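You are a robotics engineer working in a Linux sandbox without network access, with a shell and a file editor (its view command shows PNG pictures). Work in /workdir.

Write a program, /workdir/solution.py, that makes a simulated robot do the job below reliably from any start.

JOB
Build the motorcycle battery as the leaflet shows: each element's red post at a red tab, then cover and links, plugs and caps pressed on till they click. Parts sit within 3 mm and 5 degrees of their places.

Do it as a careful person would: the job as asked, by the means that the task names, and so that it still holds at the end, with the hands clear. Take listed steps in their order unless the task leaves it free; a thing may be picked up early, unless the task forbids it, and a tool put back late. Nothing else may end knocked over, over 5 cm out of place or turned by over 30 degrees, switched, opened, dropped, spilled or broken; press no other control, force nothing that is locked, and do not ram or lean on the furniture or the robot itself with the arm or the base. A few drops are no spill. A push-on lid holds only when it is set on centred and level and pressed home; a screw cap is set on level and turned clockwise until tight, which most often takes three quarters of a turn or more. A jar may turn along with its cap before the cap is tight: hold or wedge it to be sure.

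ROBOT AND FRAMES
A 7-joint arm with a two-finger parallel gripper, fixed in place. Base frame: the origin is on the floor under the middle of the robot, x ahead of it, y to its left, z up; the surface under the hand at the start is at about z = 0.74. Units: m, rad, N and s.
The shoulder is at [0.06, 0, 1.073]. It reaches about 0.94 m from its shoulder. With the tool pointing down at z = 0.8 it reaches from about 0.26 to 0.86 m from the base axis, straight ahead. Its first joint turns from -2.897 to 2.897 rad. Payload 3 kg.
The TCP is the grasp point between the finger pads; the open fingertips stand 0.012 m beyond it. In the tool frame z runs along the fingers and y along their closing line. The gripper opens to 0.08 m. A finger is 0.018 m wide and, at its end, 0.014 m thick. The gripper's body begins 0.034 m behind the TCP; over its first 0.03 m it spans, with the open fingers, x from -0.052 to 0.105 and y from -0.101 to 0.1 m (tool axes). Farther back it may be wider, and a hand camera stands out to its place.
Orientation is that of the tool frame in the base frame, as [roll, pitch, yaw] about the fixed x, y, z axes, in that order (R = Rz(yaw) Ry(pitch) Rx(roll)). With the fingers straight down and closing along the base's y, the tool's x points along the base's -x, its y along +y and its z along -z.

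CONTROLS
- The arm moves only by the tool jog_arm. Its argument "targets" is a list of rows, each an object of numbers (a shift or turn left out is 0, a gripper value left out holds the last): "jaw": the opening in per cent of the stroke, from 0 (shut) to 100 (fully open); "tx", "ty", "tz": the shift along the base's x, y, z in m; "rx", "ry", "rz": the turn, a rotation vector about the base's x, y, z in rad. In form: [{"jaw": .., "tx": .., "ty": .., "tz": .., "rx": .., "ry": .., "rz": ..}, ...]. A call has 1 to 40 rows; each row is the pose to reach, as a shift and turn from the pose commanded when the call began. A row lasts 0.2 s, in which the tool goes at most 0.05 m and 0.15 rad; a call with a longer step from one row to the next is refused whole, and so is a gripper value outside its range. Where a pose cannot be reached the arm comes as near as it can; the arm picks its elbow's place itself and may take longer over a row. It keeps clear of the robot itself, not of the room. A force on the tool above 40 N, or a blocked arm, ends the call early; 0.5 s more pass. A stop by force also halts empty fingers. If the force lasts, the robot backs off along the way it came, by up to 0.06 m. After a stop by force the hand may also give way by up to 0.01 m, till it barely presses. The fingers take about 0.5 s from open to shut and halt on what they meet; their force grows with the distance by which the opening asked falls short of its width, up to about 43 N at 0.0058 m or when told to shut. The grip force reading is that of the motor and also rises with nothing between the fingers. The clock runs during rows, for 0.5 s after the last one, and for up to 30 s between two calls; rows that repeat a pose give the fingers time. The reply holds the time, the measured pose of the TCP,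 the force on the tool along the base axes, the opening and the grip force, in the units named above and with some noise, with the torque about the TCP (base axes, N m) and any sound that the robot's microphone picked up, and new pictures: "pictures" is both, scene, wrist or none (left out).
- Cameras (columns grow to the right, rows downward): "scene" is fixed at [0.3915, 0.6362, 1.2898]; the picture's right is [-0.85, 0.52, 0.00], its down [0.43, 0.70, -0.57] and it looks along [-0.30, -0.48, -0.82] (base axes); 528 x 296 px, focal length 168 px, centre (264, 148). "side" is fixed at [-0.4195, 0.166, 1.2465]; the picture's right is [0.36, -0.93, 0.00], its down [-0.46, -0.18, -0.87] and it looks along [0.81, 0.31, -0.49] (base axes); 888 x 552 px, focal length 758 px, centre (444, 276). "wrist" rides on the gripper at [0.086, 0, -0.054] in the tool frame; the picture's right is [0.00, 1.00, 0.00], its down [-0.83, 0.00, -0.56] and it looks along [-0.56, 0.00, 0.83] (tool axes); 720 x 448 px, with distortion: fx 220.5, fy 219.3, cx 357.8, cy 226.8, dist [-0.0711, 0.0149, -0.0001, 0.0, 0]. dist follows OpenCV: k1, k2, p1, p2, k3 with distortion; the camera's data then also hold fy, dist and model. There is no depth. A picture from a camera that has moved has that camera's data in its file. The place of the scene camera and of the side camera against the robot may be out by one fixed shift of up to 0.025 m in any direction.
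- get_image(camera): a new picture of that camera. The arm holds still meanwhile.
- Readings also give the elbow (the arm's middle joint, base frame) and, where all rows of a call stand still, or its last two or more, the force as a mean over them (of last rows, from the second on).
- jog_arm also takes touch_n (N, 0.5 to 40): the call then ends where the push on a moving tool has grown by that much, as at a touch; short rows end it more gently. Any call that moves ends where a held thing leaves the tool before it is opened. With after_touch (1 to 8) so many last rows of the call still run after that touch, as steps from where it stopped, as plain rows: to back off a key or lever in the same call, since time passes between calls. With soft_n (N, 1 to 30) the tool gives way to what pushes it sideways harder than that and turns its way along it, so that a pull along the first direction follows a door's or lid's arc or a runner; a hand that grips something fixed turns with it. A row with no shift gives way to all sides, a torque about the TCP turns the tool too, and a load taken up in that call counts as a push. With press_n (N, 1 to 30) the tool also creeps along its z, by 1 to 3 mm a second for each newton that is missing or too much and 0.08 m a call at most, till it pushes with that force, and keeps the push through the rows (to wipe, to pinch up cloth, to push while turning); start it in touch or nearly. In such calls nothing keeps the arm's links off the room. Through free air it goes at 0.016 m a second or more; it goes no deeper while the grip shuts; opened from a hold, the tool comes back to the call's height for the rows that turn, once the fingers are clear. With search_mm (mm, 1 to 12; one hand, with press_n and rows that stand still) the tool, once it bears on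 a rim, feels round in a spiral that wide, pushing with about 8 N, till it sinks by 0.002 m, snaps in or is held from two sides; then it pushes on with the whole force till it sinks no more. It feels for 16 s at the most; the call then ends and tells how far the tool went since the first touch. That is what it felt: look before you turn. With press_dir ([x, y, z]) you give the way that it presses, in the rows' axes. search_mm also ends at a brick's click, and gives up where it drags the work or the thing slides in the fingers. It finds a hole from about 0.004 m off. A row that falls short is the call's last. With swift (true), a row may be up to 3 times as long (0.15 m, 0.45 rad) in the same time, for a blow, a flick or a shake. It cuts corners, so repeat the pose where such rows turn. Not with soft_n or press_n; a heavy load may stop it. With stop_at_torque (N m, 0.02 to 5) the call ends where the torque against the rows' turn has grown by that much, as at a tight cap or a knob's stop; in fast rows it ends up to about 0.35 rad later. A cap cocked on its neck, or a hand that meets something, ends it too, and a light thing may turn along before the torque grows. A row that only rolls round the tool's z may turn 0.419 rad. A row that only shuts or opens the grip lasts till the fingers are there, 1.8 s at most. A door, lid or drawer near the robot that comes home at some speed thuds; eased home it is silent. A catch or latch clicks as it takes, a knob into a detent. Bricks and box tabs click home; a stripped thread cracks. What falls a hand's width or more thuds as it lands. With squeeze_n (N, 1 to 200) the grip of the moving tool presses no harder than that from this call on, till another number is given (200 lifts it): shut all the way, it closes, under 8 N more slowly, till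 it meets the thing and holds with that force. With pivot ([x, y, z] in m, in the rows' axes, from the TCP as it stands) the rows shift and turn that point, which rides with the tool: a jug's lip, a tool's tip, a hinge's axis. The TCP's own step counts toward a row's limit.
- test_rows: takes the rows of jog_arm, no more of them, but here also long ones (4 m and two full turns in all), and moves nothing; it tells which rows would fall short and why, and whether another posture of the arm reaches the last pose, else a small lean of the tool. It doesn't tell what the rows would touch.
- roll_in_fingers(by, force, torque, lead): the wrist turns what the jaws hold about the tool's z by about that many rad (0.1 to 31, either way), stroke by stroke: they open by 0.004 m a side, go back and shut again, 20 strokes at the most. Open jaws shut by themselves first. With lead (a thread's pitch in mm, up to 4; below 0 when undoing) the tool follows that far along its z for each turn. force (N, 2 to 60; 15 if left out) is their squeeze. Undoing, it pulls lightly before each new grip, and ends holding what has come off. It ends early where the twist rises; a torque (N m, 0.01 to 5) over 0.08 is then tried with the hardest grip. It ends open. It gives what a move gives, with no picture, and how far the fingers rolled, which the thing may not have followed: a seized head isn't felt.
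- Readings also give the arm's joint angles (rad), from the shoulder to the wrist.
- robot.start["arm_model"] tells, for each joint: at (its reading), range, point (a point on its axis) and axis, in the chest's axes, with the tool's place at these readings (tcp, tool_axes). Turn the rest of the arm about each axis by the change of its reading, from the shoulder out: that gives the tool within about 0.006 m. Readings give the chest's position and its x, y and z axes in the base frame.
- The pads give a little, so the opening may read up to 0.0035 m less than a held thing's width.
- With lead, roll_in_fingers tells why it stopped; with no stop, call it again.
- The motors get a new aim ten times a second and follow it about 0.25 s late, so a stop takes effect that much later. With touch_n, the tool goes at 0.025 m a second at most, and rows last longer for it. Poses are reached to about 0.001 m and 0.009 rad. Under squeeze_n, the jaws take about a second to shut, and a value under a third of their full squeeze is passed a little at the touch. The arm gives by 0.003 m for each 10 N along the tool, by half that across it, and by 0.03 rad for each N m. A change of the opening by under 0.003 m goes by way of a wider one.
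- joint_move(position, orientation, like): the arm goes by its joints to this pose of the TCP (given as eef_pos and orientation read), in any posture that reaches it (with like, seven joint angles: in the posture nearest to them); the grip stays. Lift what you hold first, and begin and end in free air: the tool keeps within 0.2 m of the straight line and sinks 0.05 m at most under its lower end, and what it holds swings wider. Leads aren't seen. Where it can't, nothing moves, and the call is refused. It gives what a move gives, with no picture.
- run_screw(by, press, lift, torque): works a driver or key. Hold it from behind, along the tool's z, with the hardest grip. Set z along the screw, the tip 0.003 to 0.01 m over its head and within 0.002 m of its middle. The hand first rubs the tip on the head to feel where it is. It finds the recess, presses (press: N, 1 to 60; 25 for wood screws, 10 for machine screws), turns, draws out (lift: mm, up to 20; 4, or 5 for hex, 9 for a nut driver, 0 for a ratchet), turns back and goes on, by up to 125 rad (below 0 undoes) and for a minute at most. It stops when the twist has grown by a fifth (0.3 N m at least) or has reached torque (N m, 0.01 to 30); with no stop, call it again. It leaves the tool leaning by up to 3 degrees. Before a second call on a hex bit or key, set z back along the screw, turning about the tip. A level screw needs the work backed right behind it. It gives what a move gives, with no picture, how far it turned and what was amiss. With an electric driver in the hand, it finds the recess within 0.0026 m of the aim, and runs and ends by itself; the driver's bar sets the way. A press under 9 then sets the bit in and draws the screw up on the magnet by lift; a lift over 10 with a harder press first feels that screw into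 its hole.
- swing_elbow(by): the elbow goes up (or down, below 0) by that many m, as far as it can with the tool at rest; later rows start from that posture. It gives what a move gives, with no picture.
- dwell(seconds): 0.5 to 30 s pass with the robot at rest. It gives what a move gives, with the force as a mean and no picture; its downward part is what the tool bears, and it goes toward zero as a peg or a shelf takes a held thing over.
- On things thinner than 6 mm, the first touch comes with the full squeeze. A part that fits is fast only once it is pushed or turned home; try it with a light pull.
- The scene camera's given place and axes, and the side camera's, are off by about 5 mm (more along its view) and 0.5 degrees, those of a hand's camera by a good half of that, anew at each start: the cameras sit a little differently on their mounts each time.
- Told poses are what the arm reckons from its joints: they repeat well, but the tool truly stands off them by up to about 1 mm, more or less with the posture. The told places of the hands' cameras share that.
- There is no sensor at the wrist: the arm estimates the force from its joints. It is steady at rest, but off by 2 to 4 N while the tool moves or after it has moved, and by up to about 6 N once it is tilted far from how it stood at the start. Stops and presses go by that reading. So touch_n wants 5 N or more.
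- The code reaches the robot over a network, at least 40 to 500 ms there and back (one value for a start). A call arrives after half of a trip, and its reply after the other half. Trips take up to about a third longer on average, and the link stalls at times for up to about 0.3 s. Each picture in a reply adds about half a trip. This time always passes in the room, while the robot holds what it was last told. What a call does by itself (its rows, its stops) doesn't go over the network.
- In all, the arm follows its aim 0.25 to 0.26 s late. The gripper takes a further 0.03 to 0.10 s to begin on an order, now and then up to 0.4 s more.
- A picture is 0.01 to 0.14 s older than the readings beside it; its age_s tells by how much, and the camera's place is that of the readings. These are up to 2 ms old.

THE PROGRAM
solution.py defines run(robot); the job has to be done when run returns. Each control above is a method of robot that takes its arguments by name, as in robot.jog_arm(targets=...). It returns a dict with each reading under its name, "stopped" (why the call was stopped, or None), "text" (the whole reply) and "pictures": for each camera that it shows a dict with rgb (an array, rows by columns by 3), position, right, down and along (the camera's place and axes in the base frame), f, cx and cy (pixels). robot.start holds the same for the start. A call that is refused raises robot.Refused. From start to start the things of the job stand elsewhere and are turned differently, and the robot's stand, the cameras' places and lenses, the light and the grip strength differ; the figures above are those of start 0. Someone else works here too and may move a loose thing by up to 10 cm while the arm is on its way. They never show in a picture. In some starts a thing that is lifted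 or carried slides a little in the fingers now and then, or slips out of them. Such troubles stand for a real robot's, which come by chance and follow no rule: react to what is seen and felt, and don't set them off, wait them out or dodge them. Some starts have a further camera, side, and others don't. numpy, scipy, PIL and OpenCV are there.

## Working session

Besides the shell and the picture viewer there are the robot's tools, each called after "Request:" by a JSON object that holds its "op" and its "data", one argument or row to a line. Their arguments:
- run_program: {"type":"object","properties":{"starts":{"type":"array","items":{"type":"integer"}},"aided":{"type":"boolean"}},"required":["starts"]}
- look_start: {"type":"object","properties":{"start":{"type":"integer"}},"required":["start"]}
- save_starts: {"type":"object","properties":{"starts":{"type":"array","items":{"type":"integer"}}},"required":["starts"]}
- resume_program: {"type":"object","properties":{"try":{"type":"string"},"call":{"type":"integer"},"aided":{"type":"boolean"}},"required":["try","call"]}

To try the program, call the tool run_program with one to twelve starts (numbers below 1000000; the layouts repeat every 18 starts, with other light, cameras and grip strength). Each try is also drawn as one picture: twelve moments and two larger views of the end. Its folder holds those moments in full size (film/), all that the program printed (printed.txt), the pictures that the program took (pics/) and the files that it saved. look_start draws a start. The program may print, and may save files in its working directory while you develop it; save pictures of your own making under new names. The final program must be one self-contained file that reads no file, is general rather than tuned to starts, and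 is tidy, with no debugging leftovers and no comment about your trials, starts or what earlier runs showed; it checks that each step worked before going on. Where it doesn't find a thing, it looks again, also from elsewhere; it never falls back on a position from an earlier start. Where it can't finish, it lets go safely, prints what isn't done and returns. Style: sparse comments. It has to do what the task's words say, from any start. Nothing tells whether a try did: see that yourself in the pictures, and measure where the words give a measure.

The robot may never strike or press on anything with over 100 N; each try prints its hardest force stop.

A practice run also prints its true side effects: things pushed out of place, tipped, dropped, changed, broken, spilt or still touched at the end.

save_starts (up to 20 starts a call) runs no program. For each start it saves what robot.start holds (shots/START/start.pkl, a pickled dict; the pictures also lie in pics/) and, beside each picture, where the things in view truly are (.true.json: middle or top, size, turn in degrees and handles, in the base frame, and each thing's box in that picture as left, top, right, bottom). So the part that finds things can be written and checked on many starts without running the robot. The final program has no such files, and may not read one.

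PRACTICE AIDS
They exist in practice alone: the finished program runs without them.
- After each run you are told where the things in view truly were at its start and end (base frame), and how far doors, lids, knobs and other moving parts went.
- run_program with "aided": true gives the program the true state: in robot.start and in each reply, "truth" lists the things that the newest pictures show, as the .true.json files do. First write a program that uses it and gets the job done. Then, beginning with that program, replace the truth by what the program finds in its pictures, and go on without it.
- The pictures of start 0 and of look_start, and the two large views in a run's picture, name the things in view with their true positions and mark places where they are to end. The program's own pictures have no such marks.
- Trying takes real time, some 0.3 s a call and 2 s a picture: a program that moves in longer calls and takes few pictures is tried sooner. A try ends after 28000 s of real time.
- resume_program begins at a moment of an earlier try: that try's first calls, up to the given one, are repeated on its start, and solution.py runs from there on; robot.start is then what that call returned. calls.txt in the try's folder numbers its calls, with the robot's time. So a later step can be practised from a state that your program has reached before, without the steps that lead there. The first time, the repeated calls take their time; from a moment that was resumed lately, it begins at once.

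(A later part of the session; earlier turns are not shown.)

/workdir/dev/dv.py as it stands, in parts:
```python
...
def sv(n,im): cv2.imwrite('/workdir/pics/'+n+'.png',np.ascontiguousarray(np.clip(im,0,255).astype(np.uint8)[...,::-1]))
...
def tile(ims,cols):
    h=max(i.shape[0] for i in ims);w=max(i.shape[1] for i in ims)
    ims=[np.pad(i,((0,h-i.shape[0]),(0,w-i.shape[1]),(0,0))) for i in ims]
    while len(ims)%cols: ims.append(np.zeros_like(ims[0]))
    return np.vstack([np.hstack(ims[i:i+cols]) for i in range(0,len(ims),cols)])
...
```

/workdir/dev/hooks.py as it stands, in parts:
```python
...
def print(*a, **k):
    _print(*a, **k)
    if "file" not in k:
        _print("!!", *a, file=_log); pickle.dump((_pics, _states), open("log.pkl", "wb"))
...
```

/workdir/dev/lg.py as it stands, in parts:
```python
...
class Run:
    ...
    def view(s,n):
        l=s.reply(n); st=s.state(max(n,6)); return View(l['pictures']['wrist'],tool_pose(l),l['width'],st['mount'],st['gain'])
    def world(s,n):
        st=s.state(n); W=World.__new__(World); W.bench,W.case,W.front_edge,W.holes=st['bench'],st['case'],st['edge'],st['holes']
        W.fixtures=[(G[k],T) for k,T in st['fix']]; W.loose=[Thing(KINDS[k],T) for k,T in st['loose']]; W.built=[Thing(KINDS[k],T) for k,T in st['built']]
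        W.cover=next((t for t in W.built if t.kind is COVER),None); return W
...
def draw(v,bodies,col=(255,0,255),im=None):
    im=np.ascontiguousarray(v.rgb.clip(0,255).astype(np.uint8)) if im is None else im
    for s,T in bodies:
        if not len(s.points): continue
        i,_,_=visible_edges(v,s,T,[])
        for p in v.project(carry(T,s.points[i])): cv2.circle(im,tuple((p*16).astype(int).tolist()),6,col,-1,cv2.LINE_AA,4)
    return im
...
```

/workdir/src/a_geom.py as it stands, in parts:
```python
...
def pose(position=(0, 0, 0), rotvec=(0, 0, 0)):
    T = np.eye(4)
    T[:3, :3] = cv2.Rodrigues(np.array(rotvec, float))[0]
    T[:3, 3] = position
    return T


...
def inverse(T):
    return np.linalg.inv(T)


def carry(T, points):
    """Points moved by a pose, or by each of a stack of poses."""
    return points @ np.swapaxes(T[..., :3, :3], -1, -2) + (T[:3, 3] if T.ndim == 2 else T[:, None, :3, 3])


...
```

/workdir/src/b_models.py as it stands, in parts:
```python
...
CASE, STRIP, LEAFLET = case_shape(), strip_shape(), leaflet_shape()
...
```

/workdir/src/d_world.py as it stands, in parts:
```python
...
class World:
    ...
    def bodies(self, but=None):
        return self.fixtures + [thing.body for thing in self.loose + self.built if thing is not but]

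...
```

Request:
{"op": "run_program", "data": {
  "starts": [1,2,3,4,5,6]
}}

```text
start 1: the program ran to its end; ended at 380 s after 205 calls; force stops 0; side effects: none; picture: runs/010_start1/film.png
truly, at the start (base frame, m): cell element middle [0.269, 0.354, 0.801], turned -45.0 degrees; cell element middle [0.318, 0.304, 0.801], turned -45.0 degrees; cell element middle [0.368, 0.255, 0.801], turned -45.0 degrees; cell element middle [0.361, 0.445, 0.801], turned -45.0 degrees; cell element middle [0.41, 0.396, 0.801], turned -45.0 degrees; cell element middle [0.46, 0.346, 0.801], turned -45.0 degrees; motorcycle battery cover middle [0.822, 0.06, 0.753], turned -51.0 degrees; cell link middle [0.646, 0.038, 0.751], turned 44.0 degrees; cell link middle [0.673, -0.005, 0.751], turned 55.0 degrees; cell link middle [0.742, -0.052, 0.751], turned -107.0 degrees; cell link middle [0.667, -0.138, 0.751], turned 53.0 degrees; cell link middle [0.847, -0.162, 0.751], turned 124.0 degrees; push-in vent plug middle [0.435, 0.111, 0.753], turned -80.0 degrees; push-in vent plug middle [0.428, 0.016, 0.753], turned -158.0 degrees; push-in vent plug middle [0.558, 0.03, 0.749], turned -45.0 degrees; push-in vent plug middle [0.487, -0.016, 0.753], turned -118.0 degrees
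truly, at the end (base frame, m): cell element middle [0.55, 0.179, 0.808], turned -45.0 degrees; cell element middle [0.596, 0.132, 0.808], turned -45.0 degrees; cell element middle [0.573, 0.155, 0.808], turned 135.0 degrees; cell element middle [0.503, 0.225, 0.808], turned -44.0 degrees; cell element middle [0.528, 0.202, 0.808], turned 135.0 degrees; cell element middle [0.62, 0.109, 0.808], turned 135.0 degrees; motorcycle battery cover middle [0.562, 0.167, 0.852], turned -45.0 degrees; cell link middle [0.646, 0.038, 0.751], turned 44.0 degrees; cell link middle [0.711, -0.277, 0.751], turned 15.0 degrees; cell link middle [0.534, 0.232, 0.865], turned -44.0 degrees; cell link middle [0.58, 0.186, 0.865], turned 135.0 degrees; cell link middle [0.627, 0.139, 0.865], turned 135.0 degrees; push-in vent plug middle [0.435, 0.111, 0.753], turned -80.0 degrees; push-in vent plug middle [0.428, 0.016, 0.753], turned -158.0 degrees; push-in vent plug middle [0.558, 0.03, 0.749], turned -45.0 degrees; push-in vent plug middle [0.487, -0.016, 0.753], turned -118.0 degrees
link 2-3: no way was found to bring a link to its place
link 2-3: no way was found to bring a link to its place
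link 2-3: no way was found to bring a link to its place
link 2-3: no way was found to bring a link to its place
link 4-5: no way was found to bring a link to its place
stopped: the arm stopped short: None
not done: link 2-3, link 4-5, red cap, blue cap, plug 1, plug 6, plug 2, plug 3, plug 4, plug 5
calls 205 real 439 s cpu 47

start 2: the program ran to its end; ended at 230 s after 124 calls; force stops 0; side effects: none; picture: runs/010_start2/film.png
truly, at the start (base frame, m): cell element middle [0.269, 0.354, 0.801], turned -45.0 degrees; cell element middle [0.318, 0.304, 0.801], turned -45.0 degrees; cell element middle [0.368, 0.255, 0.801], turned -45.0 degrees; cell element middle [0.361, 0.446, 0.801], turned -45.0 degrees; cell element middle [0.41, 0.396, 0.801], turned -45.0 degrees; cell element middle [0.46, 0.347, 0.801], turned -45.0 degrees; motorcycle battery cover middle [0.849, 0.041, 0.753], turned -66.0 degrees; cell link middle [0.65, 0.01, 0.751], turned -154.0 degrees; cell link middle [0.704, -0.005, 0.751], turned 45.0 degrees; cell link middle [0.721, -0.058, 0.751], turned -106.0 degrees; cell link middle [0.741, -0.113, 0.751], turned 45.0 degrees; cell link middle [0.753, -0.179, 0.751], turned 94.0 degrees; push-in vent plug middle [0.399, 0.053, 0.753], turned 166.0 degrees; push-in vent plug middle [0.458, 0.016, 0.753], turned 55.0 degrees; push-in vent plug middle [0.485, -0.024, 0.753], turned -63.0 degrees; push-in vent plug middle [0.574, 0.012, 0.749], turned 135.0 degrees
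truly, at the end (base frame, m): cell element middle [0.503, 0.224, 0.808], turned -43.0 degrees; cell element middle [0.597, 0.132, 0.808], turned -45.0 degrees; cell element middle [0.526, 0.201, 0.808], turned 135.0 degrees; cell element middle [0.55, 0.178, 0.808], turned -45.0 degrees; cell element middle [0.41, 0.396, 0.801], turned -45.0 degrees; cell element middle [0.573, 0.155, 0.808], turned 135.0 degrees; motorcycle battery cover middle [0.849, 0.041, 0.753], turned -66.0 degrees; cell link middle [0.65, 0.01, 0.751], turned -154.0 degrees; cell link middle [0.704, -0.005, 0.751], turned 45.0 degrees; cell link middle [0.721, -0.058, 0.751], turned -106.0 degrees; cell link middle [0.741, -0.113, 0.751], turned 45.0 degrees; cell link middle [0.753, -0.179, 0.751], turned 94.0 degrees; push-in vent plug middle [0.399, 0.053, 0.753], turned 166.0 degrees; push-in vent plug middle [0.458, 0.016, 0.753], turned 55.0 degrees; push-in vent plug middle [0.485, -0.024, 0.753], turned -63.0 degrees; push-in vent plug middle [0.574, 0.012, 0.749], turned 135.0 degrees
element 6: no way was found to bring a element to its place
element 6: no way was found to bring a element to its place
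element 6: no way was found to bring a element to its place
element 6: no way was found to bring a element to its place
not done: element 6, cover, link 1-2, link 3-4, link 5-6, link 2-3, link 4-5, red cap, blue cap, plug 1, plug 6, plug 2, plug 3, plug 4, plug 5
calls 124 real 299 s cpu 34

start 3: the program ran to its end; ended at 223 s after 112 calls; force stops 0; side effects: none; picture: runs/010_start3/film.png
truly, at the start (base frame, m): cell element middle [-0.01, 0.49, 0.801], turned 0.0 degrees; cell element middle [0.06, 0.49, 0.801], turned 0.0 degrees; cell element middle [0.13, 0.49, 0.801], turned 0.0 degrees; cell element middle [-0.01, 0.62, 0.801], turned 0.0 degrees; cell element middle [0.06, 0.62, 0.801], turned 0.0 degrees; cell element middle [0.13, 0.62, 0.801], turned 0.0 degrees; motorcycle battery cover middle [0.579, 0.663, 0.753], turned 2.0 degrees; cell link middle [0.499, 0.518, 0.751], turned -167.0 degrees; cell link middle [0.569, 0.53, 0.751], turned 80.0 degrees; cell link middle [0.63, 0.506, 0.751], turned -94.0 degrees; cell link middle [0.702, 0.408, 0.751], turned -101.0 degrees; cell link middle [0.703, 0.509, 0.751], turned -108.0 degrees; push-in vent plug middle [0.303, 0.363, 0.753], turned 163.0 degrees; push-in vent plug middle [0.351, 0.374, 0.753], turned -93.0 degrees; push-in vent plug middle [0.429, 0.377, 0.753], turned -101.0 degrees; push-in vent plug middle [0.478, 0.43, 0.758], turned 0.0 degrees
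truly, at the end (base frame, m): cell element middle [0.247, 0.565, 0.808], turned 0.0 degrees; cell element middle [0.312, 0.566, 0.808], turned 0.0 degrees; cell element middle [0.13, 0.49, 0.801], turned 0.0 degrees; cell element middle [-0.009, 0.628, 0.809], turned -1.0 degrees; cell element middle [0.28, 0.565, 0.808], turned 180.0 degrees; cell element middle [0.379, 0.566, 0.808], turned 0.0 degrees; motorcycle battery cover middle [0.579, 0.663, 0.753], turned 2.0 degrees; cell link middle [0.499, 0.518, 0.751], turned -167.0 degrees; cell link middle [0.569, 0.53, 0.751], turned 80.0 degrees; cell link middle [0.63, 0.506, 0.751], turned -94.0 degrees; cell link middle [0.702, 0.408, 0.751], turned -101.0 degrees; cell link middle [0.703, 0.509, 0.751], turned -108.0 degrees; push-in vent plug middle [0.303, 0.363, 0.753], turned 163.0 degrees; push-in vent plug middle [0.351, 0.374, 0.753], turned -93.0 degrees; push-in vent plug middle [0.429, 0.377, 0.753], turned -101.0 degrees; push-in vent plug middle [0.478, 0.43, 0.758], turned 0.0 degrees
element 3: the arm stopped short: stopped in row 6: the held thing left the tool; the commanded pose is now the measured one
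element 5: the arm stopped short: stopped in row 6: the held thing left the tool; the commanded pose is now the measured one
element 4: no way was found to bring a element to its place
element 4: no way was found to bring a element to its place
element 4: no way was found to bring a element to its place
element 4: no way was found to bring a element to its place
not done: element 4, element 6, cover, link 1-2, link 3-4, link 5-6, link 2-3, link 4-5, red cap, blue cap, plug 1, plug 6, plug 2, plug 3, plug 4, plug 5
calls 112 real 272 s cpu 33

start 4: the program ran to its end; ended at 155 s after 78 calls; force stops 0; side effects: none; picture: runs/010_start4/film.png
truly, at the start (base frame, m): cell element middle [0.375, 0.46, 0.801], turned -45.0 degrees; cell element middle [0.424, 0.41, 0.801], turned -45.0 degrees; cell element middle [0.474, 0.361, 0.801], turned -45.0 degrees; cell element middle [0.467, 0.552, 0.801], turned -45.0 degrees; cell element middle [0.516, 0.502, 0.801], turned -45.0 degrees; cell element middle [0.566, 0.453, 0.801], turned -45.0 degrees; motorcycle battery cover middle [0.919, 0.135, 0.753], turned -45.0 degrees; cell link middle [0.749, 0.111, 0.751], turned -12.0 degrees; cell link middle [0.802, 0.09, 0.751], turned 45.0 degrees; cell link middle [0.826, 0.033, 0.751], turned 45.0 degrees; cell link middle [0.868, -0.054, 0.751], turned 32.0 degrees; cell link middle [0.916, -0.086, 0.751], turned -66.0 degrees; push-in vent plug middle [0.6, 0.193, 0.753], turned 17.0 degrees; push-in vent plug middle [0.558, 0.113, 0.753], turned 172.0 degrees; push-in vent plug middle [0.645, 0.104, 0.758], turned -45.0 degrees; push-in vent plug middle [0.677, 0.073, 0.758], turned -45.0 degrees
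truly, at the end (base frame, m): cell element middle [0.656, 0.285, 0.808], turned -45.0 degrees; cell element middle [0.703, 0.239, 0.808], turned -45.0 degrees; cell element middle [0.474, 0.361, 0.801], turned -45.0 degrees; cell element middle [0.61, 0.331, 0.808], turned -45.0 degrees; cell element middle [0.516, 0.502, 0.801], turned -45.0 degrees; cell element middle [0.566, 0.453, 0.801], turned -45.0 degrees; motorcycle battery cover middle [0.919, 0.135, 0.753], turned -45.0 degrees; cell link middle [0.749, 0.111, 0.751], turned -12.0 degrees; cell link middle [0.802, 0.09, 0.751], turned 45.0 degrees; cell link middle [0.826, 0.033, 0.751], turned 45.0 degrees; cell link middle [0.868, -0.054, 0.751], turned 32.0 degrees; cell link middle [0.916, -0.086, 0.751], turned -66.0 degrees; push-in vent plug middle [0.6, 0.193, 0.753], turned 17.0 degrees; push-in vent plug middle [0.558, 0.113, 0.753], turned 172.0 degrees; push-in vent plug middle [0.645, 0.104, 0.758], turned -45.0 degrees; push-in vent plug middle [0.677, 0.073, 0.758], turned -45.0 degrees
element 2: no way was found to bring a element to its place
element 2: no way was found to bring a element to its place
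element 2: no way was found to bring a element to its place
element 2: no way was found to bring a element to its place
not done: element 2, element 4, element 6, cover, link 1-2, link 3-4, link 5-6, link 2-3, link 4-5, red cap, blue cap, plug 1, plug 6, plug 2, plug 3, plug 4, plug 5
calls 78 real 202 s cpu 29

start 5: the program ran to its end; ended at 211 s after 99 calls; force stops 0; side effects: none; picture: runs/010_start5/film.png
truly, at the start (base frame, m): cell element middle [-0.01, 0.44, 0.801], turned 0.0 degrees; cell element middle [0.06, 0.44, 0.801], turned 0.0 degrees; cell element middle [0.13, 0.44, 0.801], turned 0.0 degrees; cell element middle [-0.01, 0.57, 0.801], turned 0.0 degrees; cell element middle [0.06, 0.57, 0.801], turned 0.0 degrees; cell element middle [0.13, 0.57, 0.801], turned 0.0 degrees; motorcycle battery cover middle [0.601, 0.594, 0.753], turned 3.0 degrees; cell link middle [0.488, 0.478, 0.751], turned 75.0 degrees; cell link middle [0.554, 0.456, 0.751], turned 94.0 degrees; cell link middle [0.607, 0.451, 0.751], turned -43.0 degrees; cell link middle [0.665, 0.47, 0.751], turned 112.0 degrees; cell link middle [0.759, 0.485, 0.751], turned 92.0 degrees; push-in vent plug middle [0.342, 0.38, 0.758], turned 0.0 degrees; push-in vent plug middle [0.405, 0.347, 0.753], turned -65.0 degrees; push-in vent plug middle [0.442, 0.425, 0.753], turned -45.0 degrees; push-in vent plug middle [0.502, 0.424, 0.753], turned -153.0 degrees
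truly, at the end (base frame, m): cell element middle [0.314, 0.515, 0.808], turned 0.0 degrees; cell element middle [0.06, 0.44, 0.801], turned 0.0 degrees; cell element middle [0.13, 0.44, 0.801], turned 0.0 degrees; cell element middle [0.246, 0.515, 0.808], turned 0.0 degrees; cell element middle [0.379, 0.516, 0.808], turned 0.0 degrees; cell element middle [0.279, 0.516, 0.808], turned -180.0 degrees; motorcycle battery cover middle [0.601, 0.594, 0.753], turned 3.0 degrees; cell link middle [0.488, 0.478, 0.751], turned 75.0 degrees; cell link middle [0.554, 0.456, 0.751], turned 94.0 degrees; cell link middle [0.607, 0.451, 0.751], turned -43.0 degrees; cell link middle [0.665, 0.47, 0.751], turned 112.0 degrees; cell link middle [0.759, 0.485, 0.751], turned 92.0 degrees; push-in vent plug middle [0.342, 0.38, 0.758], turned 0.0 degrees; push-in vent plug middle [0.405, 0.347, 0.753], turned -65.0 degrees; push-in vent plug middle [0.442, 0.425, 0.753], turned -45.0 degrees; push-in vent plug middle [0.502, 0.424, 0.753], turned -153.0 degrees
element 2: no way was found to bring a element to its place
element 4: no way was found to bring a element to its place
element 4: no way was found to bring a element to its place
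element 4: no way was found to bring a element to its place
element 4: no way was found to bring a element to its place
not done: element 4, element 6, cover, link 1-2, link 3-4, link 5-6, link 2-3, link 4-5, red cap, blue cap, plug 1, plug 6, plug 2, plug 3, plug 4, plug 5
calls 99 real 239 s cpu 30

start 6: the program ran to its end; ended at 702 s after 298 calls; force stops 0; side effects: none; picture: runs/010_start6/film.png
truly, at the start (base frame, m): cell element middle [-0.01, 0.49, 0.801], turned 0.0 degrees; cell element middle [0.06, 0.49, 0.801], turned 0.0 degrees; cell element middle [0.13, 0.49, 0.801], turned 0.0 degrees; cell element middle [-0.01, 0.62, 0.801], turned 0.0 degrees; cell element middle [0.06, 0.62, 0.801], turned 0.0 degrees; cell element middle [0.13, 0.62, 0.801], turned 0.0 degrees; motorcycle battery cover middle [0.612, 0.665, 0.753], turned -8.0 degrees; cell link middle [0.496, 0.536, 0.751], turned 95.0 degrees; cell link middle [0.552, 0.489, 0.751], turned -23.0 degrees; cell link middle [0.634, 0.54, 0.751], turned -36.0 degrees; cell link middle [0.7, 0.438, 0.751], turned 104.0 degrees; cell link middle [0.735, 0.524, 0.751], turned 54.0 degrees; push-in vent plug middle [0.291, 0.379, 0.753], turned -160.0 degrees; push-in vent plug middle [0.386, 0.398, 0.753], turned -26.0 degrees; push-in vent plug middle [0.377, 0.341, 0.753], turned -167.0 degrees; push-in vent plug middle [0.432, 0.368, 0.753], turned -135.0 degrees
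truly, at the end (base frame, m): cell element middle [0.379, 0.565, 0.808], turned 0.0 degrees; cell element middle [0.061, 0.49, 0.801], turned 0.0 degrees; cell element middle [0.132, 0.49, 0.801], turned 0.0 degrees; cell element middle [0.314, 0.565, 0.808], turned 0.0 degrees; cell element middle [0.061, 0.62, 0.801], turned 0.0 degrees; cell element middle [0.132, 0.621, 0.801], turned 0.0 degrees; motorcycle battery cover middle [0.612, 0.665, 0.753], turned -8.0 degrees; cell link middle [0.496, 0.536, 0.751], turned 95.0 degrees; cell link middle [0.552, 0.489, 0.751], turned -23.0 degrees; cell link middle [0.634, 0.54, 0.751], turned -36.0 degrees; cell link middle [0.7, 0.438, 0.751], turned 104.0 degrees; cell link middle [0.735, 0.524, 0.751], turned 54.0 degrees; push-in vent plug middle [0.291, 0.379, 0.753], turned -160.0 degrees; push-in vent plug middle [0.386, 0.398, 0.753], turned -26.0 degrees; push-in vent plug middle [0.377, 0.341, 0.753], turned -167.0 degrees; push-in vent plug middle [0.432, 0.368, 0.753], turned -135.0 degrees
element 5: element 5 doesn't go into its place
element 5: element 5 doesn't go into its place
element 5: element 5 doesn't go into its place
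element 5: element 5 doesn't go into its place
not done: element 5, element 2, element 4, element 6, cover, link 1-2, link 3-4, link 5-6, link 2-3, link 4-5, red cap, blue cap, plug 1, plug 6, plug 2, plug 3, plug 4, plug 5
calls 298 real 706 s cpu 38
```

```bash
cd /workdir; grep -B12 -A8 "left the tool" runs/010_start3/trace.txt | cut -c1-190 | head -70
```

```text
34 t84/120 3  [-82.    0.4 119.8] h-180 t1 w65.9 F [ 1.1  1.1 -0.7]  
35 t86/121 4  [-81.8  -0.2 149.7] h-180 t1 w65.9 F [ 0.6  1.5 -0.5]  
36 t87/123 4 {'pictures': 'wrist'} [-81.6   0.3 205.3] h-180 t1 w79.9 F [-0.6  0.6  0.2]  
   battery [ 0.2  0.  -0.   0.   0.   0. ]
   SEATED element 1 sup0.94 [-0.8 -0.4  0.   0.   0.  -0.3]
   plan element [-339.5   55.2   61.5] up1 cost0.0 pick [-339.5   55.2  112. ] h-181 t0 place [-16.3   0.  119. ] h-180 t0 True cpu0.7
39 t92/129 12 {'pictures': 'wrist'} [-339.4   55.3  171.6] h-181 t-0 w79.9 F [-1.2  0.6 -0.1]  
   saw [5, 1, 5, 6, 1, 1] cpu0.3
   plan element [-340.3   54.7   61.5] up1 cost0.0 pick [-340.3   54.7  112. ] h-180 t0 place [-16.3   0.  119. ] h-180 t0 True cpu0.2
42 t95/132 6  [-340.8   54.7  133.6] h-180 t-0 w72.9 F [ 0.3 -0.5  1.7]  
43 t97/134 6 {'touch_n': 9} [-340.5   55.   112.6] h-180 t-0 w72.9 F [ 1.5 -0.8  0. ]  
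44 t99/135 3  [-340.5   54.5  112.7] h-180 t-0 w60.8 F [0.7 0.7 0.3]  
45 t101/138 6  [-341.1   54.2  241.7] h-180 t-0 w0.0 F [0.9 0.5 0.4] stopped in row 6: the held thing left the tool; the commanded pose is now the measured one 
!! element 3: the arm stopped short: stopped in row 6: the held thing left the tool; the commanded pose is now the measured one
46 t103/140 7  [-340.8   53.7  301.6] h-180 t-0 w0.0 F [ 0.4  1.1 -0.1]  
   plan element [-269.2  -75.8   61.5] up1 cost0.1 pick [-269.2  -75.8  112. ] h-182 t0 place [-16.3   0.  119. ] h-180 t0 True cpu0.6
49 t108/146 12 {'pictures': 'wrist'} [-269.6  -75.5  172.2] h-182 t0 w79.7 F [ 1.7  1.  -0.7]  
   saw [4, 1, 5, 6, 1, 1] cpu0.5
   plan element [-270.1  -75.2   61.5] up1 cost0.1 pick [-270.1  -75.2  112. ] h-180 t0 place [-16.3   0.  119. ] h-180 t0 True cpu0.2
52 t111/149 6  [-270.5  -75.2  133.9] h-180 t-0 w72.6 F [0.4 0.7 1.6]  
53 t113/150 6 {'touch_n': 9} [-270.1  -74.5  112.1] h-180 t-0 w72.6 F [0.3 1.  1.2]  
54 t115/152 3  [-270.   -74.9  112.1] h-180 t-0 w60.8 F [0.4 1.1 1. ]  
--
61 t132/173 4 {'pictures': 'wrist'} [-16.1   0.5 204.4] h-180 t1 w79.9 F [ 0.8 -0.1 -0.5]  
   battery [-0.3  0.2  0.1  0.   0.   0. ]
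   SEATED element 3 sup1.00 [-0.7  0.8  0.   0.   0.  -0.3]
   plan element [-269.8   55.3   61.5] up1 cost0.1 pick [-269.8   55.3  112. ] h-181 t0 place [ 49.2   0.2 119.1] h-180 t0 True cpu0.5
64 t136/178 12 {'pictures': 'wrist'} [-269.9   55.5  172. ] h-181 t-0 w79.9 F [-1.4  0.  -0.1]  
   saw [3, 1, 5, 6, 2, 1] cpu0.7
   plan element [-270.3   54.8   61.5] up1 cost0.1 pick [-270.3   54.8  112. ] h-180 t0 place [ 49.2   0.2 119.1] h-180 t0 True cpu0.2
67 t140/181 6  [-270.3   53.8  134. ] h-180 t0 w72.9 F [0.4 1.6 1.8]  
68 t141/182 2  [-269.6   55.3  134.1] h-180 t0 w72.9 F [-0.3  0.4  0.8]  
69 t142/183 2  [-270.6   55.1  134. ] h-180 t-0 w72.9 F [0.7 1.  0.3]  
70 t144/184 6 {'touch_n': 9} [-270.8   55.1  111.5] h-180 t-0 w72.9 F [ 0.4  0.9 -0.1]  
71 t145/186 3  [-270.8   54.6  111.8] h-180 t-0 w60.8 F [-0.4  0.3 -0.2]  
72 t148/188 6  [-271.1   54.7  241.6] h-180 t-0 w0.0 F [ 0.7  0.7 -0.3] stopped in row 6: the held thing left the tool; the commanded pose is now the measured one 
!! element 5: the arm stopped short: stopped in row 6: the held thing left the tool; the commanded pose is now the measured one
73 t150/189 7  [-271.3   54.8  302. ] h-180 t-0 w0.0 F [0.1 1.8 0.1]  
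   plan element [-199.5   54.9   61.5] up1 cost0.1 pick [-199.5   54.9  112. ] h-180 t0 place [ 49.2   0.2 119.1] h-180 t0 True cpu0.3
76 t154/194 10 {'pictures': 'wrist'} [-199.5   54.9  172.2] h-180 t-0 w79.9 F [ 0.1 -0.6  0.5]  
   saw [3, 1, 5, 6, 1, 1] cpu1.0
   plan element [-200.3   54.8   61.5] up1 cost0.1 pick [-200.3   54.8  112. ] h-180 t0 place [ 49.2   0.2 119.1] h-180 t0 True cpu0.3
79 t157/198 6  [-200.2   55.   134.1] h-180 t0 w72.9 F [0.5 2.  1.3]  
80 t159/199 6 {'touch_n': 9} [-200.8   55.1  112. ] h-180 t0 w72.9 F [0.4 0.7 1.3]  
81 t161/200 3  [-200.8   55.   112.1] h-180 t0 w60.8 F [-0.2  1.   1.6]  
```

```bash
cd /workdir && for s in 2 4 5; do echo == $s; grep -B7 -m1 "no way" runs/010_start$s/trace.txt | cut -c1-220; done; echo == 6;  grep -A24 "SEATED element 3" runs/010_start6/trace.txt | cut -c1-190; grep -E "SEATED|battery|mount" runs/010_start6/trace.txt | head -8 | cut -c1-150
```

```text
== 2
115 t217/283 3  [ 18.3  -0.4 118.8] h-179 t1 w65.7 F [ 0.8 -0.1  1.3]  
116 t218/284 4  [ 18.   -0.7 148.3] h-179 t1 w65.7 F [ 0.9 -1.7  0.7]  
117 t220/286 4 {'pictures': 'wrist'} [ 17.8  -0.9 203.6] h-179 t1 w79.7 F [-0.5  0.5 -1.1]  
   battery [ 0.5  0.  -0.2  0.   0.   0.5]
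   SEATED element 4 sup0.94 [ 0.7 -0.   0.   0.   0.   0.3]
119 test would fall short: row 6, 7 (row 6: joint 7 at its end (1 is at the shoulder); short by 0.001 m and 0.89 rad; another posture of the arm reaches the last pose)
120 test would fall short: row 6, 7 (row 6: joint 2, 7 at its end (1 is at the shoulder); short by 0.001 m and 0.157 rad; another posture of the arm reaches the last pose)
!! element 6: no way was found to bring a element to its place
== 4
69 t142/183 4 {'pictures': 'wrist'} [ 50.5  -0.1 204.9] h-180 t1 w79.9 F [ 0.5 -1.1  0.9]  
   battery [ 0.4 -0.4  0.1  0.   0.   0.1]
   SEATED element 5 sup1.00 [-0.5  1.   0.   0.   0.  -0.2]
71 test would fall short: row 6, 7 (row 6: joint 7 at its end (1 is at the shoulder); short by 0.001 m and 0.681 rad; another posture of the arm reaches the last pose)
72 test would fall short: row 6, 7 (row 6: joint 7 at its end (1 is at the shoulder); short by 0.002 m and 0.489 rad; another posture of the arm reaches the last pose)
73 test would fall short: row 6, 7 (row 6: joint 2, 7 at its end (1 is at the shoulder); short by 0.0 m and 0.314 rad; another posture of the arm reaches the last pose)
74 test would fall short: row 6, 7 (row 6: joint 7 at its end (1 is at the shoulder); short by 0.002 m and 0.384 rad; another posture of the arm reaches the last pose)
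!! element 2: no way was found to bring a element to its place
== 5
   battery [ 0.1 -1.  -0.1  0.   0.   0. ]
   SEATED element 5 sup0.94 [-0.3  1.   0.   0.   0.  -0.1]
   plan element [-269.3  -73.    61.5] up1 cost0.3 pick [-269.3  -73.   112. ] h-179 t0 place [-49.4  -1.  118.9] h0 t0 True cpu0.4
68 t152/176 14 {'pictures': 'wrist'} [-269.7  -73.   171.8] h-180 t0 w79.7 F [-1.3 -0.8  0.8]  
   saw [3, 1, 5, 6, 1, 1] cpu0.2
70 test would fall short: row 6, 7 (row 6: joint 2, 7 at its end (1 is at the shoulder); short by 0.003 m and 0.681 rad; another posture of the arm reaches the last pose)
71 test would fall short: row 6, 7 (row 6: joint 1, 7 at its end (1 is at the shoulder); short by 0.002 m and 0.698 rad; another posture of the arm reaches the last pose)
!! element 2: no way was found to bring a element to its place
== 6
   SEATED element 3 sup0.94 [-0.5 -0.   0.   0.   0.  -0.2]
   plan element [-335.9   56.2   61.5] up1 cost0.1 pick [-335.9   56.2  112. ] h-181 t0 place [ 49.4  -0.  118.6] h-180 t0 True cpu0.8
52 t123/156 14 {'pictures': 'wrist'} [-336.5   56.8  171.9] h-181 t0 w79.7 F [-0.8 -1.6  0.3]  
   saw [4, 1, 6, 6, 3, 1] cpu0.5
   plan element [-336.4   57.    61.5] up1 cost0.1 pick [-336.4   57.   112. ] h-180 t0 place [ 49.4  -0.  118.6] h-180 t0 True cpu0.4
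55 t127/159 6  [-335.7   56.6  134.2] h-180 t-0 w72.8 F [0.3 0.6 0. ]  
56 t128/161 2  [-336.4   57.2  134.1] h-180 t-0 w72.8 F [ 0.2  0.3 -0.5]  
57 t130/162 6 {'touch_n': 9} [-336.1   57.   112.2] h-180 t-0 w72.8 F [-0.3 -0.1  0.9]  
58 t131/164 3  [-336.2   57.   112.2] h-180 t-0 w60.9 F [ 0.  -0.3  1. ]  
59 t134/166 6  [-336.4   57.   241. ] h-180 t-0 w60.9 F [-0.9 -0.2 -6.4]  
60 t137/171 11 {'pictures': 'wrist'} [  5.1  -0.  242. ] h-180 t-0 w60.9 F [-0.5  0.  -5.5]  
   grip [-1.5 -0.   0.8  0.   1.3 -0.2] sup0.78
   battery [-0.1 -0.1 -0.4  0.   0.   0.1]
   aim [ 50.9  -0.1 119.4] h-180 t1
61 t139/174 9  [ 50.5  -0.1 216.2] h-180 t1 w60.9 F [-0.8  0.6 -4. ]  
62 t144/179 22 {'touch_n': 8} [ 50.9   0.1 134.9] h-180 t2 w60.9 F [ 0.4  0.2 -2.5] touch19 
63 t146/182 8  [ 50.1   0.2 216.4] h-180 t2 w60.9 F [-0.4  0.3 -5.4]  
64 t148/184 4  [ 52.1  -0.3 216.1] h-180 t1 w60.9 F [-0.5 -0.2 -4.9]  
65 t152/188 22 {'touch_n': 8} [ 52.1   0.4 134.9] h-180 t1 w60.9 F [-1.  -0.9 -5.3] touch19 
66 t155/191 8  [ 52.2  -0.4 215.9] h-180 t1 w60.9 F [-0.4  0.1 -4.8]  
67 t156/192 4  [ 49.4  -0.2 217.1] h-180 t1 w60.9 F [-1.1  0.2 -5.9]  
68 t161/197 22 {'touch_n': 8} [ 49.7   0.8 134.8] h-180 t1 w60.9 F [ 0.8  0.3 -6. ] touch19 
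69 t163/200 8  [ 49.4  -0.7 215.8] h-180 t1 w60.9 F [-0.6  0.8 -6.3]  
70 t165/202 3  [ 49.3  -0.4 242.6] h-180 t1 w60.9 F [-1.1  0.  -6.4]  
71 t167/205 4 {'pictures': 'wrist'} [  6.2  -0.1 242. ] h-180 t1 w60.9 F [ 1.  -0.7 -5.6]  
   mount [ 0.5 -0.6  4.2  0.3  0.1 -0.1] bench [396.2 565.8 740.    0.    0.    0.4] edge -236 [(array([-122.1,  177. ,    0. ,    0. ,    0. ,   15.3
   battery [-0.2  0.4 -0.3  0.   0.  -0.1]
   battery [ 0.3  0.1 -0.2  0.   0.  -0. ]
   SEATED element 1 sup0.94 [0.  0.2 0.  0.  0.  0. ]
   battery [ 0.3  0.1 -0.2  0.   0.  -0.1]
   battery [-0.1 -0.1 -0.4  0.   0.   0.1]
   SEATED element 3 sup0.94 [-0.5 -0.   0.   0.   0.  -0.2]
   battery [-0.1 -0.1 -0.4  0.   0.   0.1]
```

```bash
cd /workdir && cat > /tmp/a.py <<'E'
exec(open('/workdir/dev/lg.py').read())
for s in range(1,7):
    R=Run(f'010_start{s}'); print(s,[ (n,round(l['grasp_force'],1)) for n,l in R.pics.items() if 0.05<l['width']<0.07][:4])
R=Run('010_start3'); print(list(R.pics))
sv('t',tile([R.view(n).rgb for n in (39,49,64,76)],2))
E
python3 /tmp/a.py; grep -A40 "SEATED link 5-6" runs/010_start1/trace.txt | cut -c1-200 | grep -v "^[0-9]* t[0-9]" ; tail -22 runs/010_start1/trace.txt | cut -c1-200
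```

```text
1 [(29, 43.1), (44, 43.0), (59, 43.0), (75, 42.5)]
2 [(31, 42.3), (44, 41.1), (59, 41.9), (74, 41.9)]
3 [(31, 39.6), (56, 40.1), (83, 40.5), (99, 39.7)]
4 [(31, 34.2), (47, 34.2), (64, 34.2)]
5 [(29, 32.2), (45, 32.4), (60, 31.7), (85, 32.1)]
6 [(28, 36.0), (44, 36.1), (60, 36.2), (71, 35.7)]
[1, 2, 3, 4, 5, 7, 10, 12, 14, 16, 19, 23, 31, 36, 39, 49, 56, 61, 64, 76, 83, 88, 91, 99, 105]
   SEATED link 5-6 sup0.80 [-0.1  0.2  0.   0.   0.  -0.5]
   plan link [201.1 -39.9  11.5] up1 cost12.4 pick [202.4 -47.3  17. ] h-260 t25 place [ 416.2 -212.5   17. ] h60 t25 False cpu0.7
   saw [0, 0, 2, 6, 1, 1] cpu0.6
   plan link [200.4 -40.3  11.5] up1 cost11.7 pick [201.8 -47.7  22. ] h-260 t25 place [ 416.2 -212.5   22. ] h60 t25 False cpu0.6
   grip [ 0.7 -0.1 -0.8 -0.  -3.3 -0.1] sup0.72
   saw [0, 0, 2, 7, 1, 1] cpu0.5
!! link 2-3: no way was found to bring a link to its place
!! link 2-3: no way was found to bring a link to its place
!! link 2-3: no way was found to bring a link to its place
!! link 2-3: no way was found to bring a link to its place
!! link 4-5: no way was found to bring a link to its place
!! stopped: the arm stopped short: None
!! not done: link 2-3, link 4-5, red cap, blue cap, plug 1, plug 6, plug 2, plug 3, plug 4, plug 5
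!! calls 205 real 439 s cpu 47
   grip [ 0.7 -0.1 -0.8 -0.  -3.3 -0.1] sup0.72
193 t356/419 7  [ 416.5 -210.7   30.1] h60 t22 w16.6 F [-1.5  0.1 -1.1]  
194 t357/421 2  [ 416.5 -211.7   29.2] h60 t22 w16.6 F [-0.9 -0.7 -2.7]  
195 t360/423 15 {'touch_n': 6} [ 417.  -211.9   24.6] h60 t22 w16.6 F [-0.8 -0.4 -0.1] touch8 
196 t361/424 3  [ 416.8 -211.9   24.4] h60 t22 w22.6 F [-0.9  0.4  0.2]  
197 t362/425 4  [ 416.5 -212.2   54.4] h60 t22 w22.6 F [-0.1  0.9 -1.6]  
199 t364/427 5  [ 416.3 -211.8  158.3] h60 t22 w22.6 F [-0.9 -0.7 -0.7]  
200 t368/429 13 {'pictures': 'wrist'} [ 417.7 -190.6  158.4] h90 t-25 w79.9 F [-0.6 -0.5 -1.3]  
   saw [0, 0, 2, 7, 1, 1] cpu0.5
!! link 2-3: no way was found to bring a link to its place
201 t371/431 6  [ 417.7 -190.4  218.2] h90 t-25 w79.9 F [-0.9  0.4 -1.9]  
!! link 2-3: no way was found to bring a link to its place
202 t373/434 6  [ 417.8 -189.7  277.7] h90 t-25 w79.9 F [ 0.2 -0.5 -1.2]  
!! link 2-3: no way was found to bring a link to its place
203 t376/436 7  [ 418.  -190.4  338.1] h90 t-25 w79.9 F [ 1.   0.3 -1.2]  
!! link 2-3: no way was found to bring a link to its place
204 t379/438 7  [ 417.5 -190.6  397.5] h90 t-25 w79.9 F [ 0.2 -0.8 -1.6]  
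!! link 4-5: no way was found to bring a link to its place
205 t380/439 7  [ 417.3 -190.7  405.1] h90 t-25 w79.9 F [ 0.3 -1.  -2.2]  
!! stopped: the arm stopped short: None
!! not done: link 2-3, link 4-5, red cap, blue cap, plug 1, plug 6, plug 2, plug 3, plug 4, plug 5
!! calls 205 real 439 s cpu 47
```

View /workdir/pics/t.png

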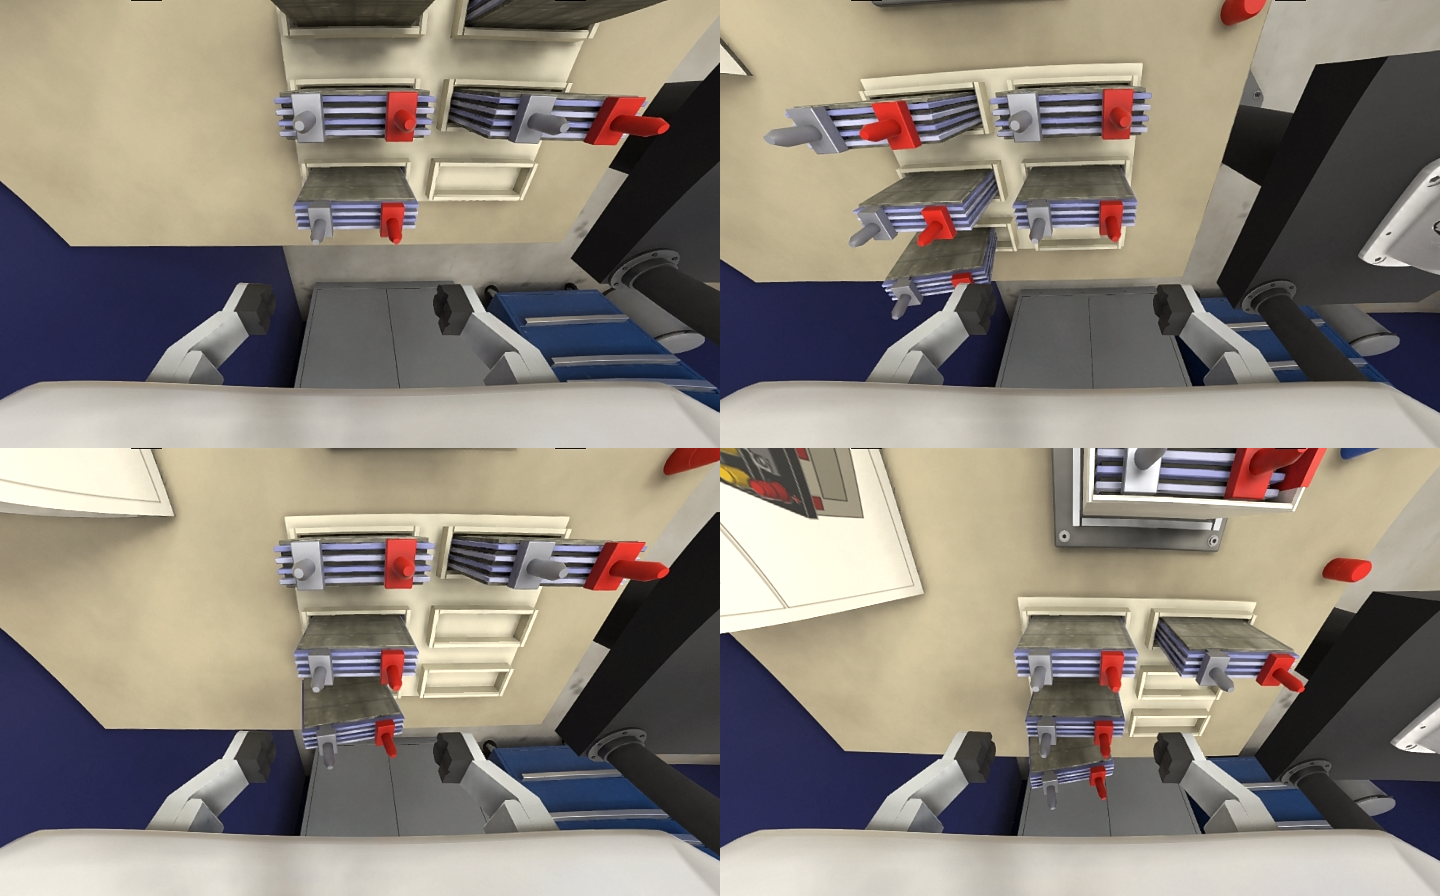

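```bash
cd /workdir && cat > /tmp/a.py <<'E'
exec(open('/workdir/dev/lg.py').read())
R=Run('010_start1'); W=R.world(200); v=R.view(200)
for t in W.loose: print(t.kind.name,carry(inverse(W.bench),t.middle)*1000,round(t.pose[2,2]))
R6=Run('010_start6'); v6=R6.view(1); W6=R6.world(6)
sv('t',tile([draw(v,W.bodies()),draw(v6,[(CASE,W6.bench)])],2))
E
python3 /tmp/a.py
```

```text
blue cap [ -46.35 -172.98   13.  ] 1
plug [  13.29 -199.07   13.5 ] 1
red cap [-134.05 -139.48   13.  ] 1
plug [  75.89 -179.62   13.5 ] 1
plug [ -51.34 -126.47   13.5 ] 1
plug [ 92.85 -95.24   9.15] 0
link [149.87 -28.83  11.5 ] 1
plug [ 436.93 -219.47   13.5 ] 1
plug [ 242.68 -204.31   13.5 ] 1
plug [ 159.85 -197.39   13.5 ] 1
link [ 420.55 -205.3    11.5 ] 1
```

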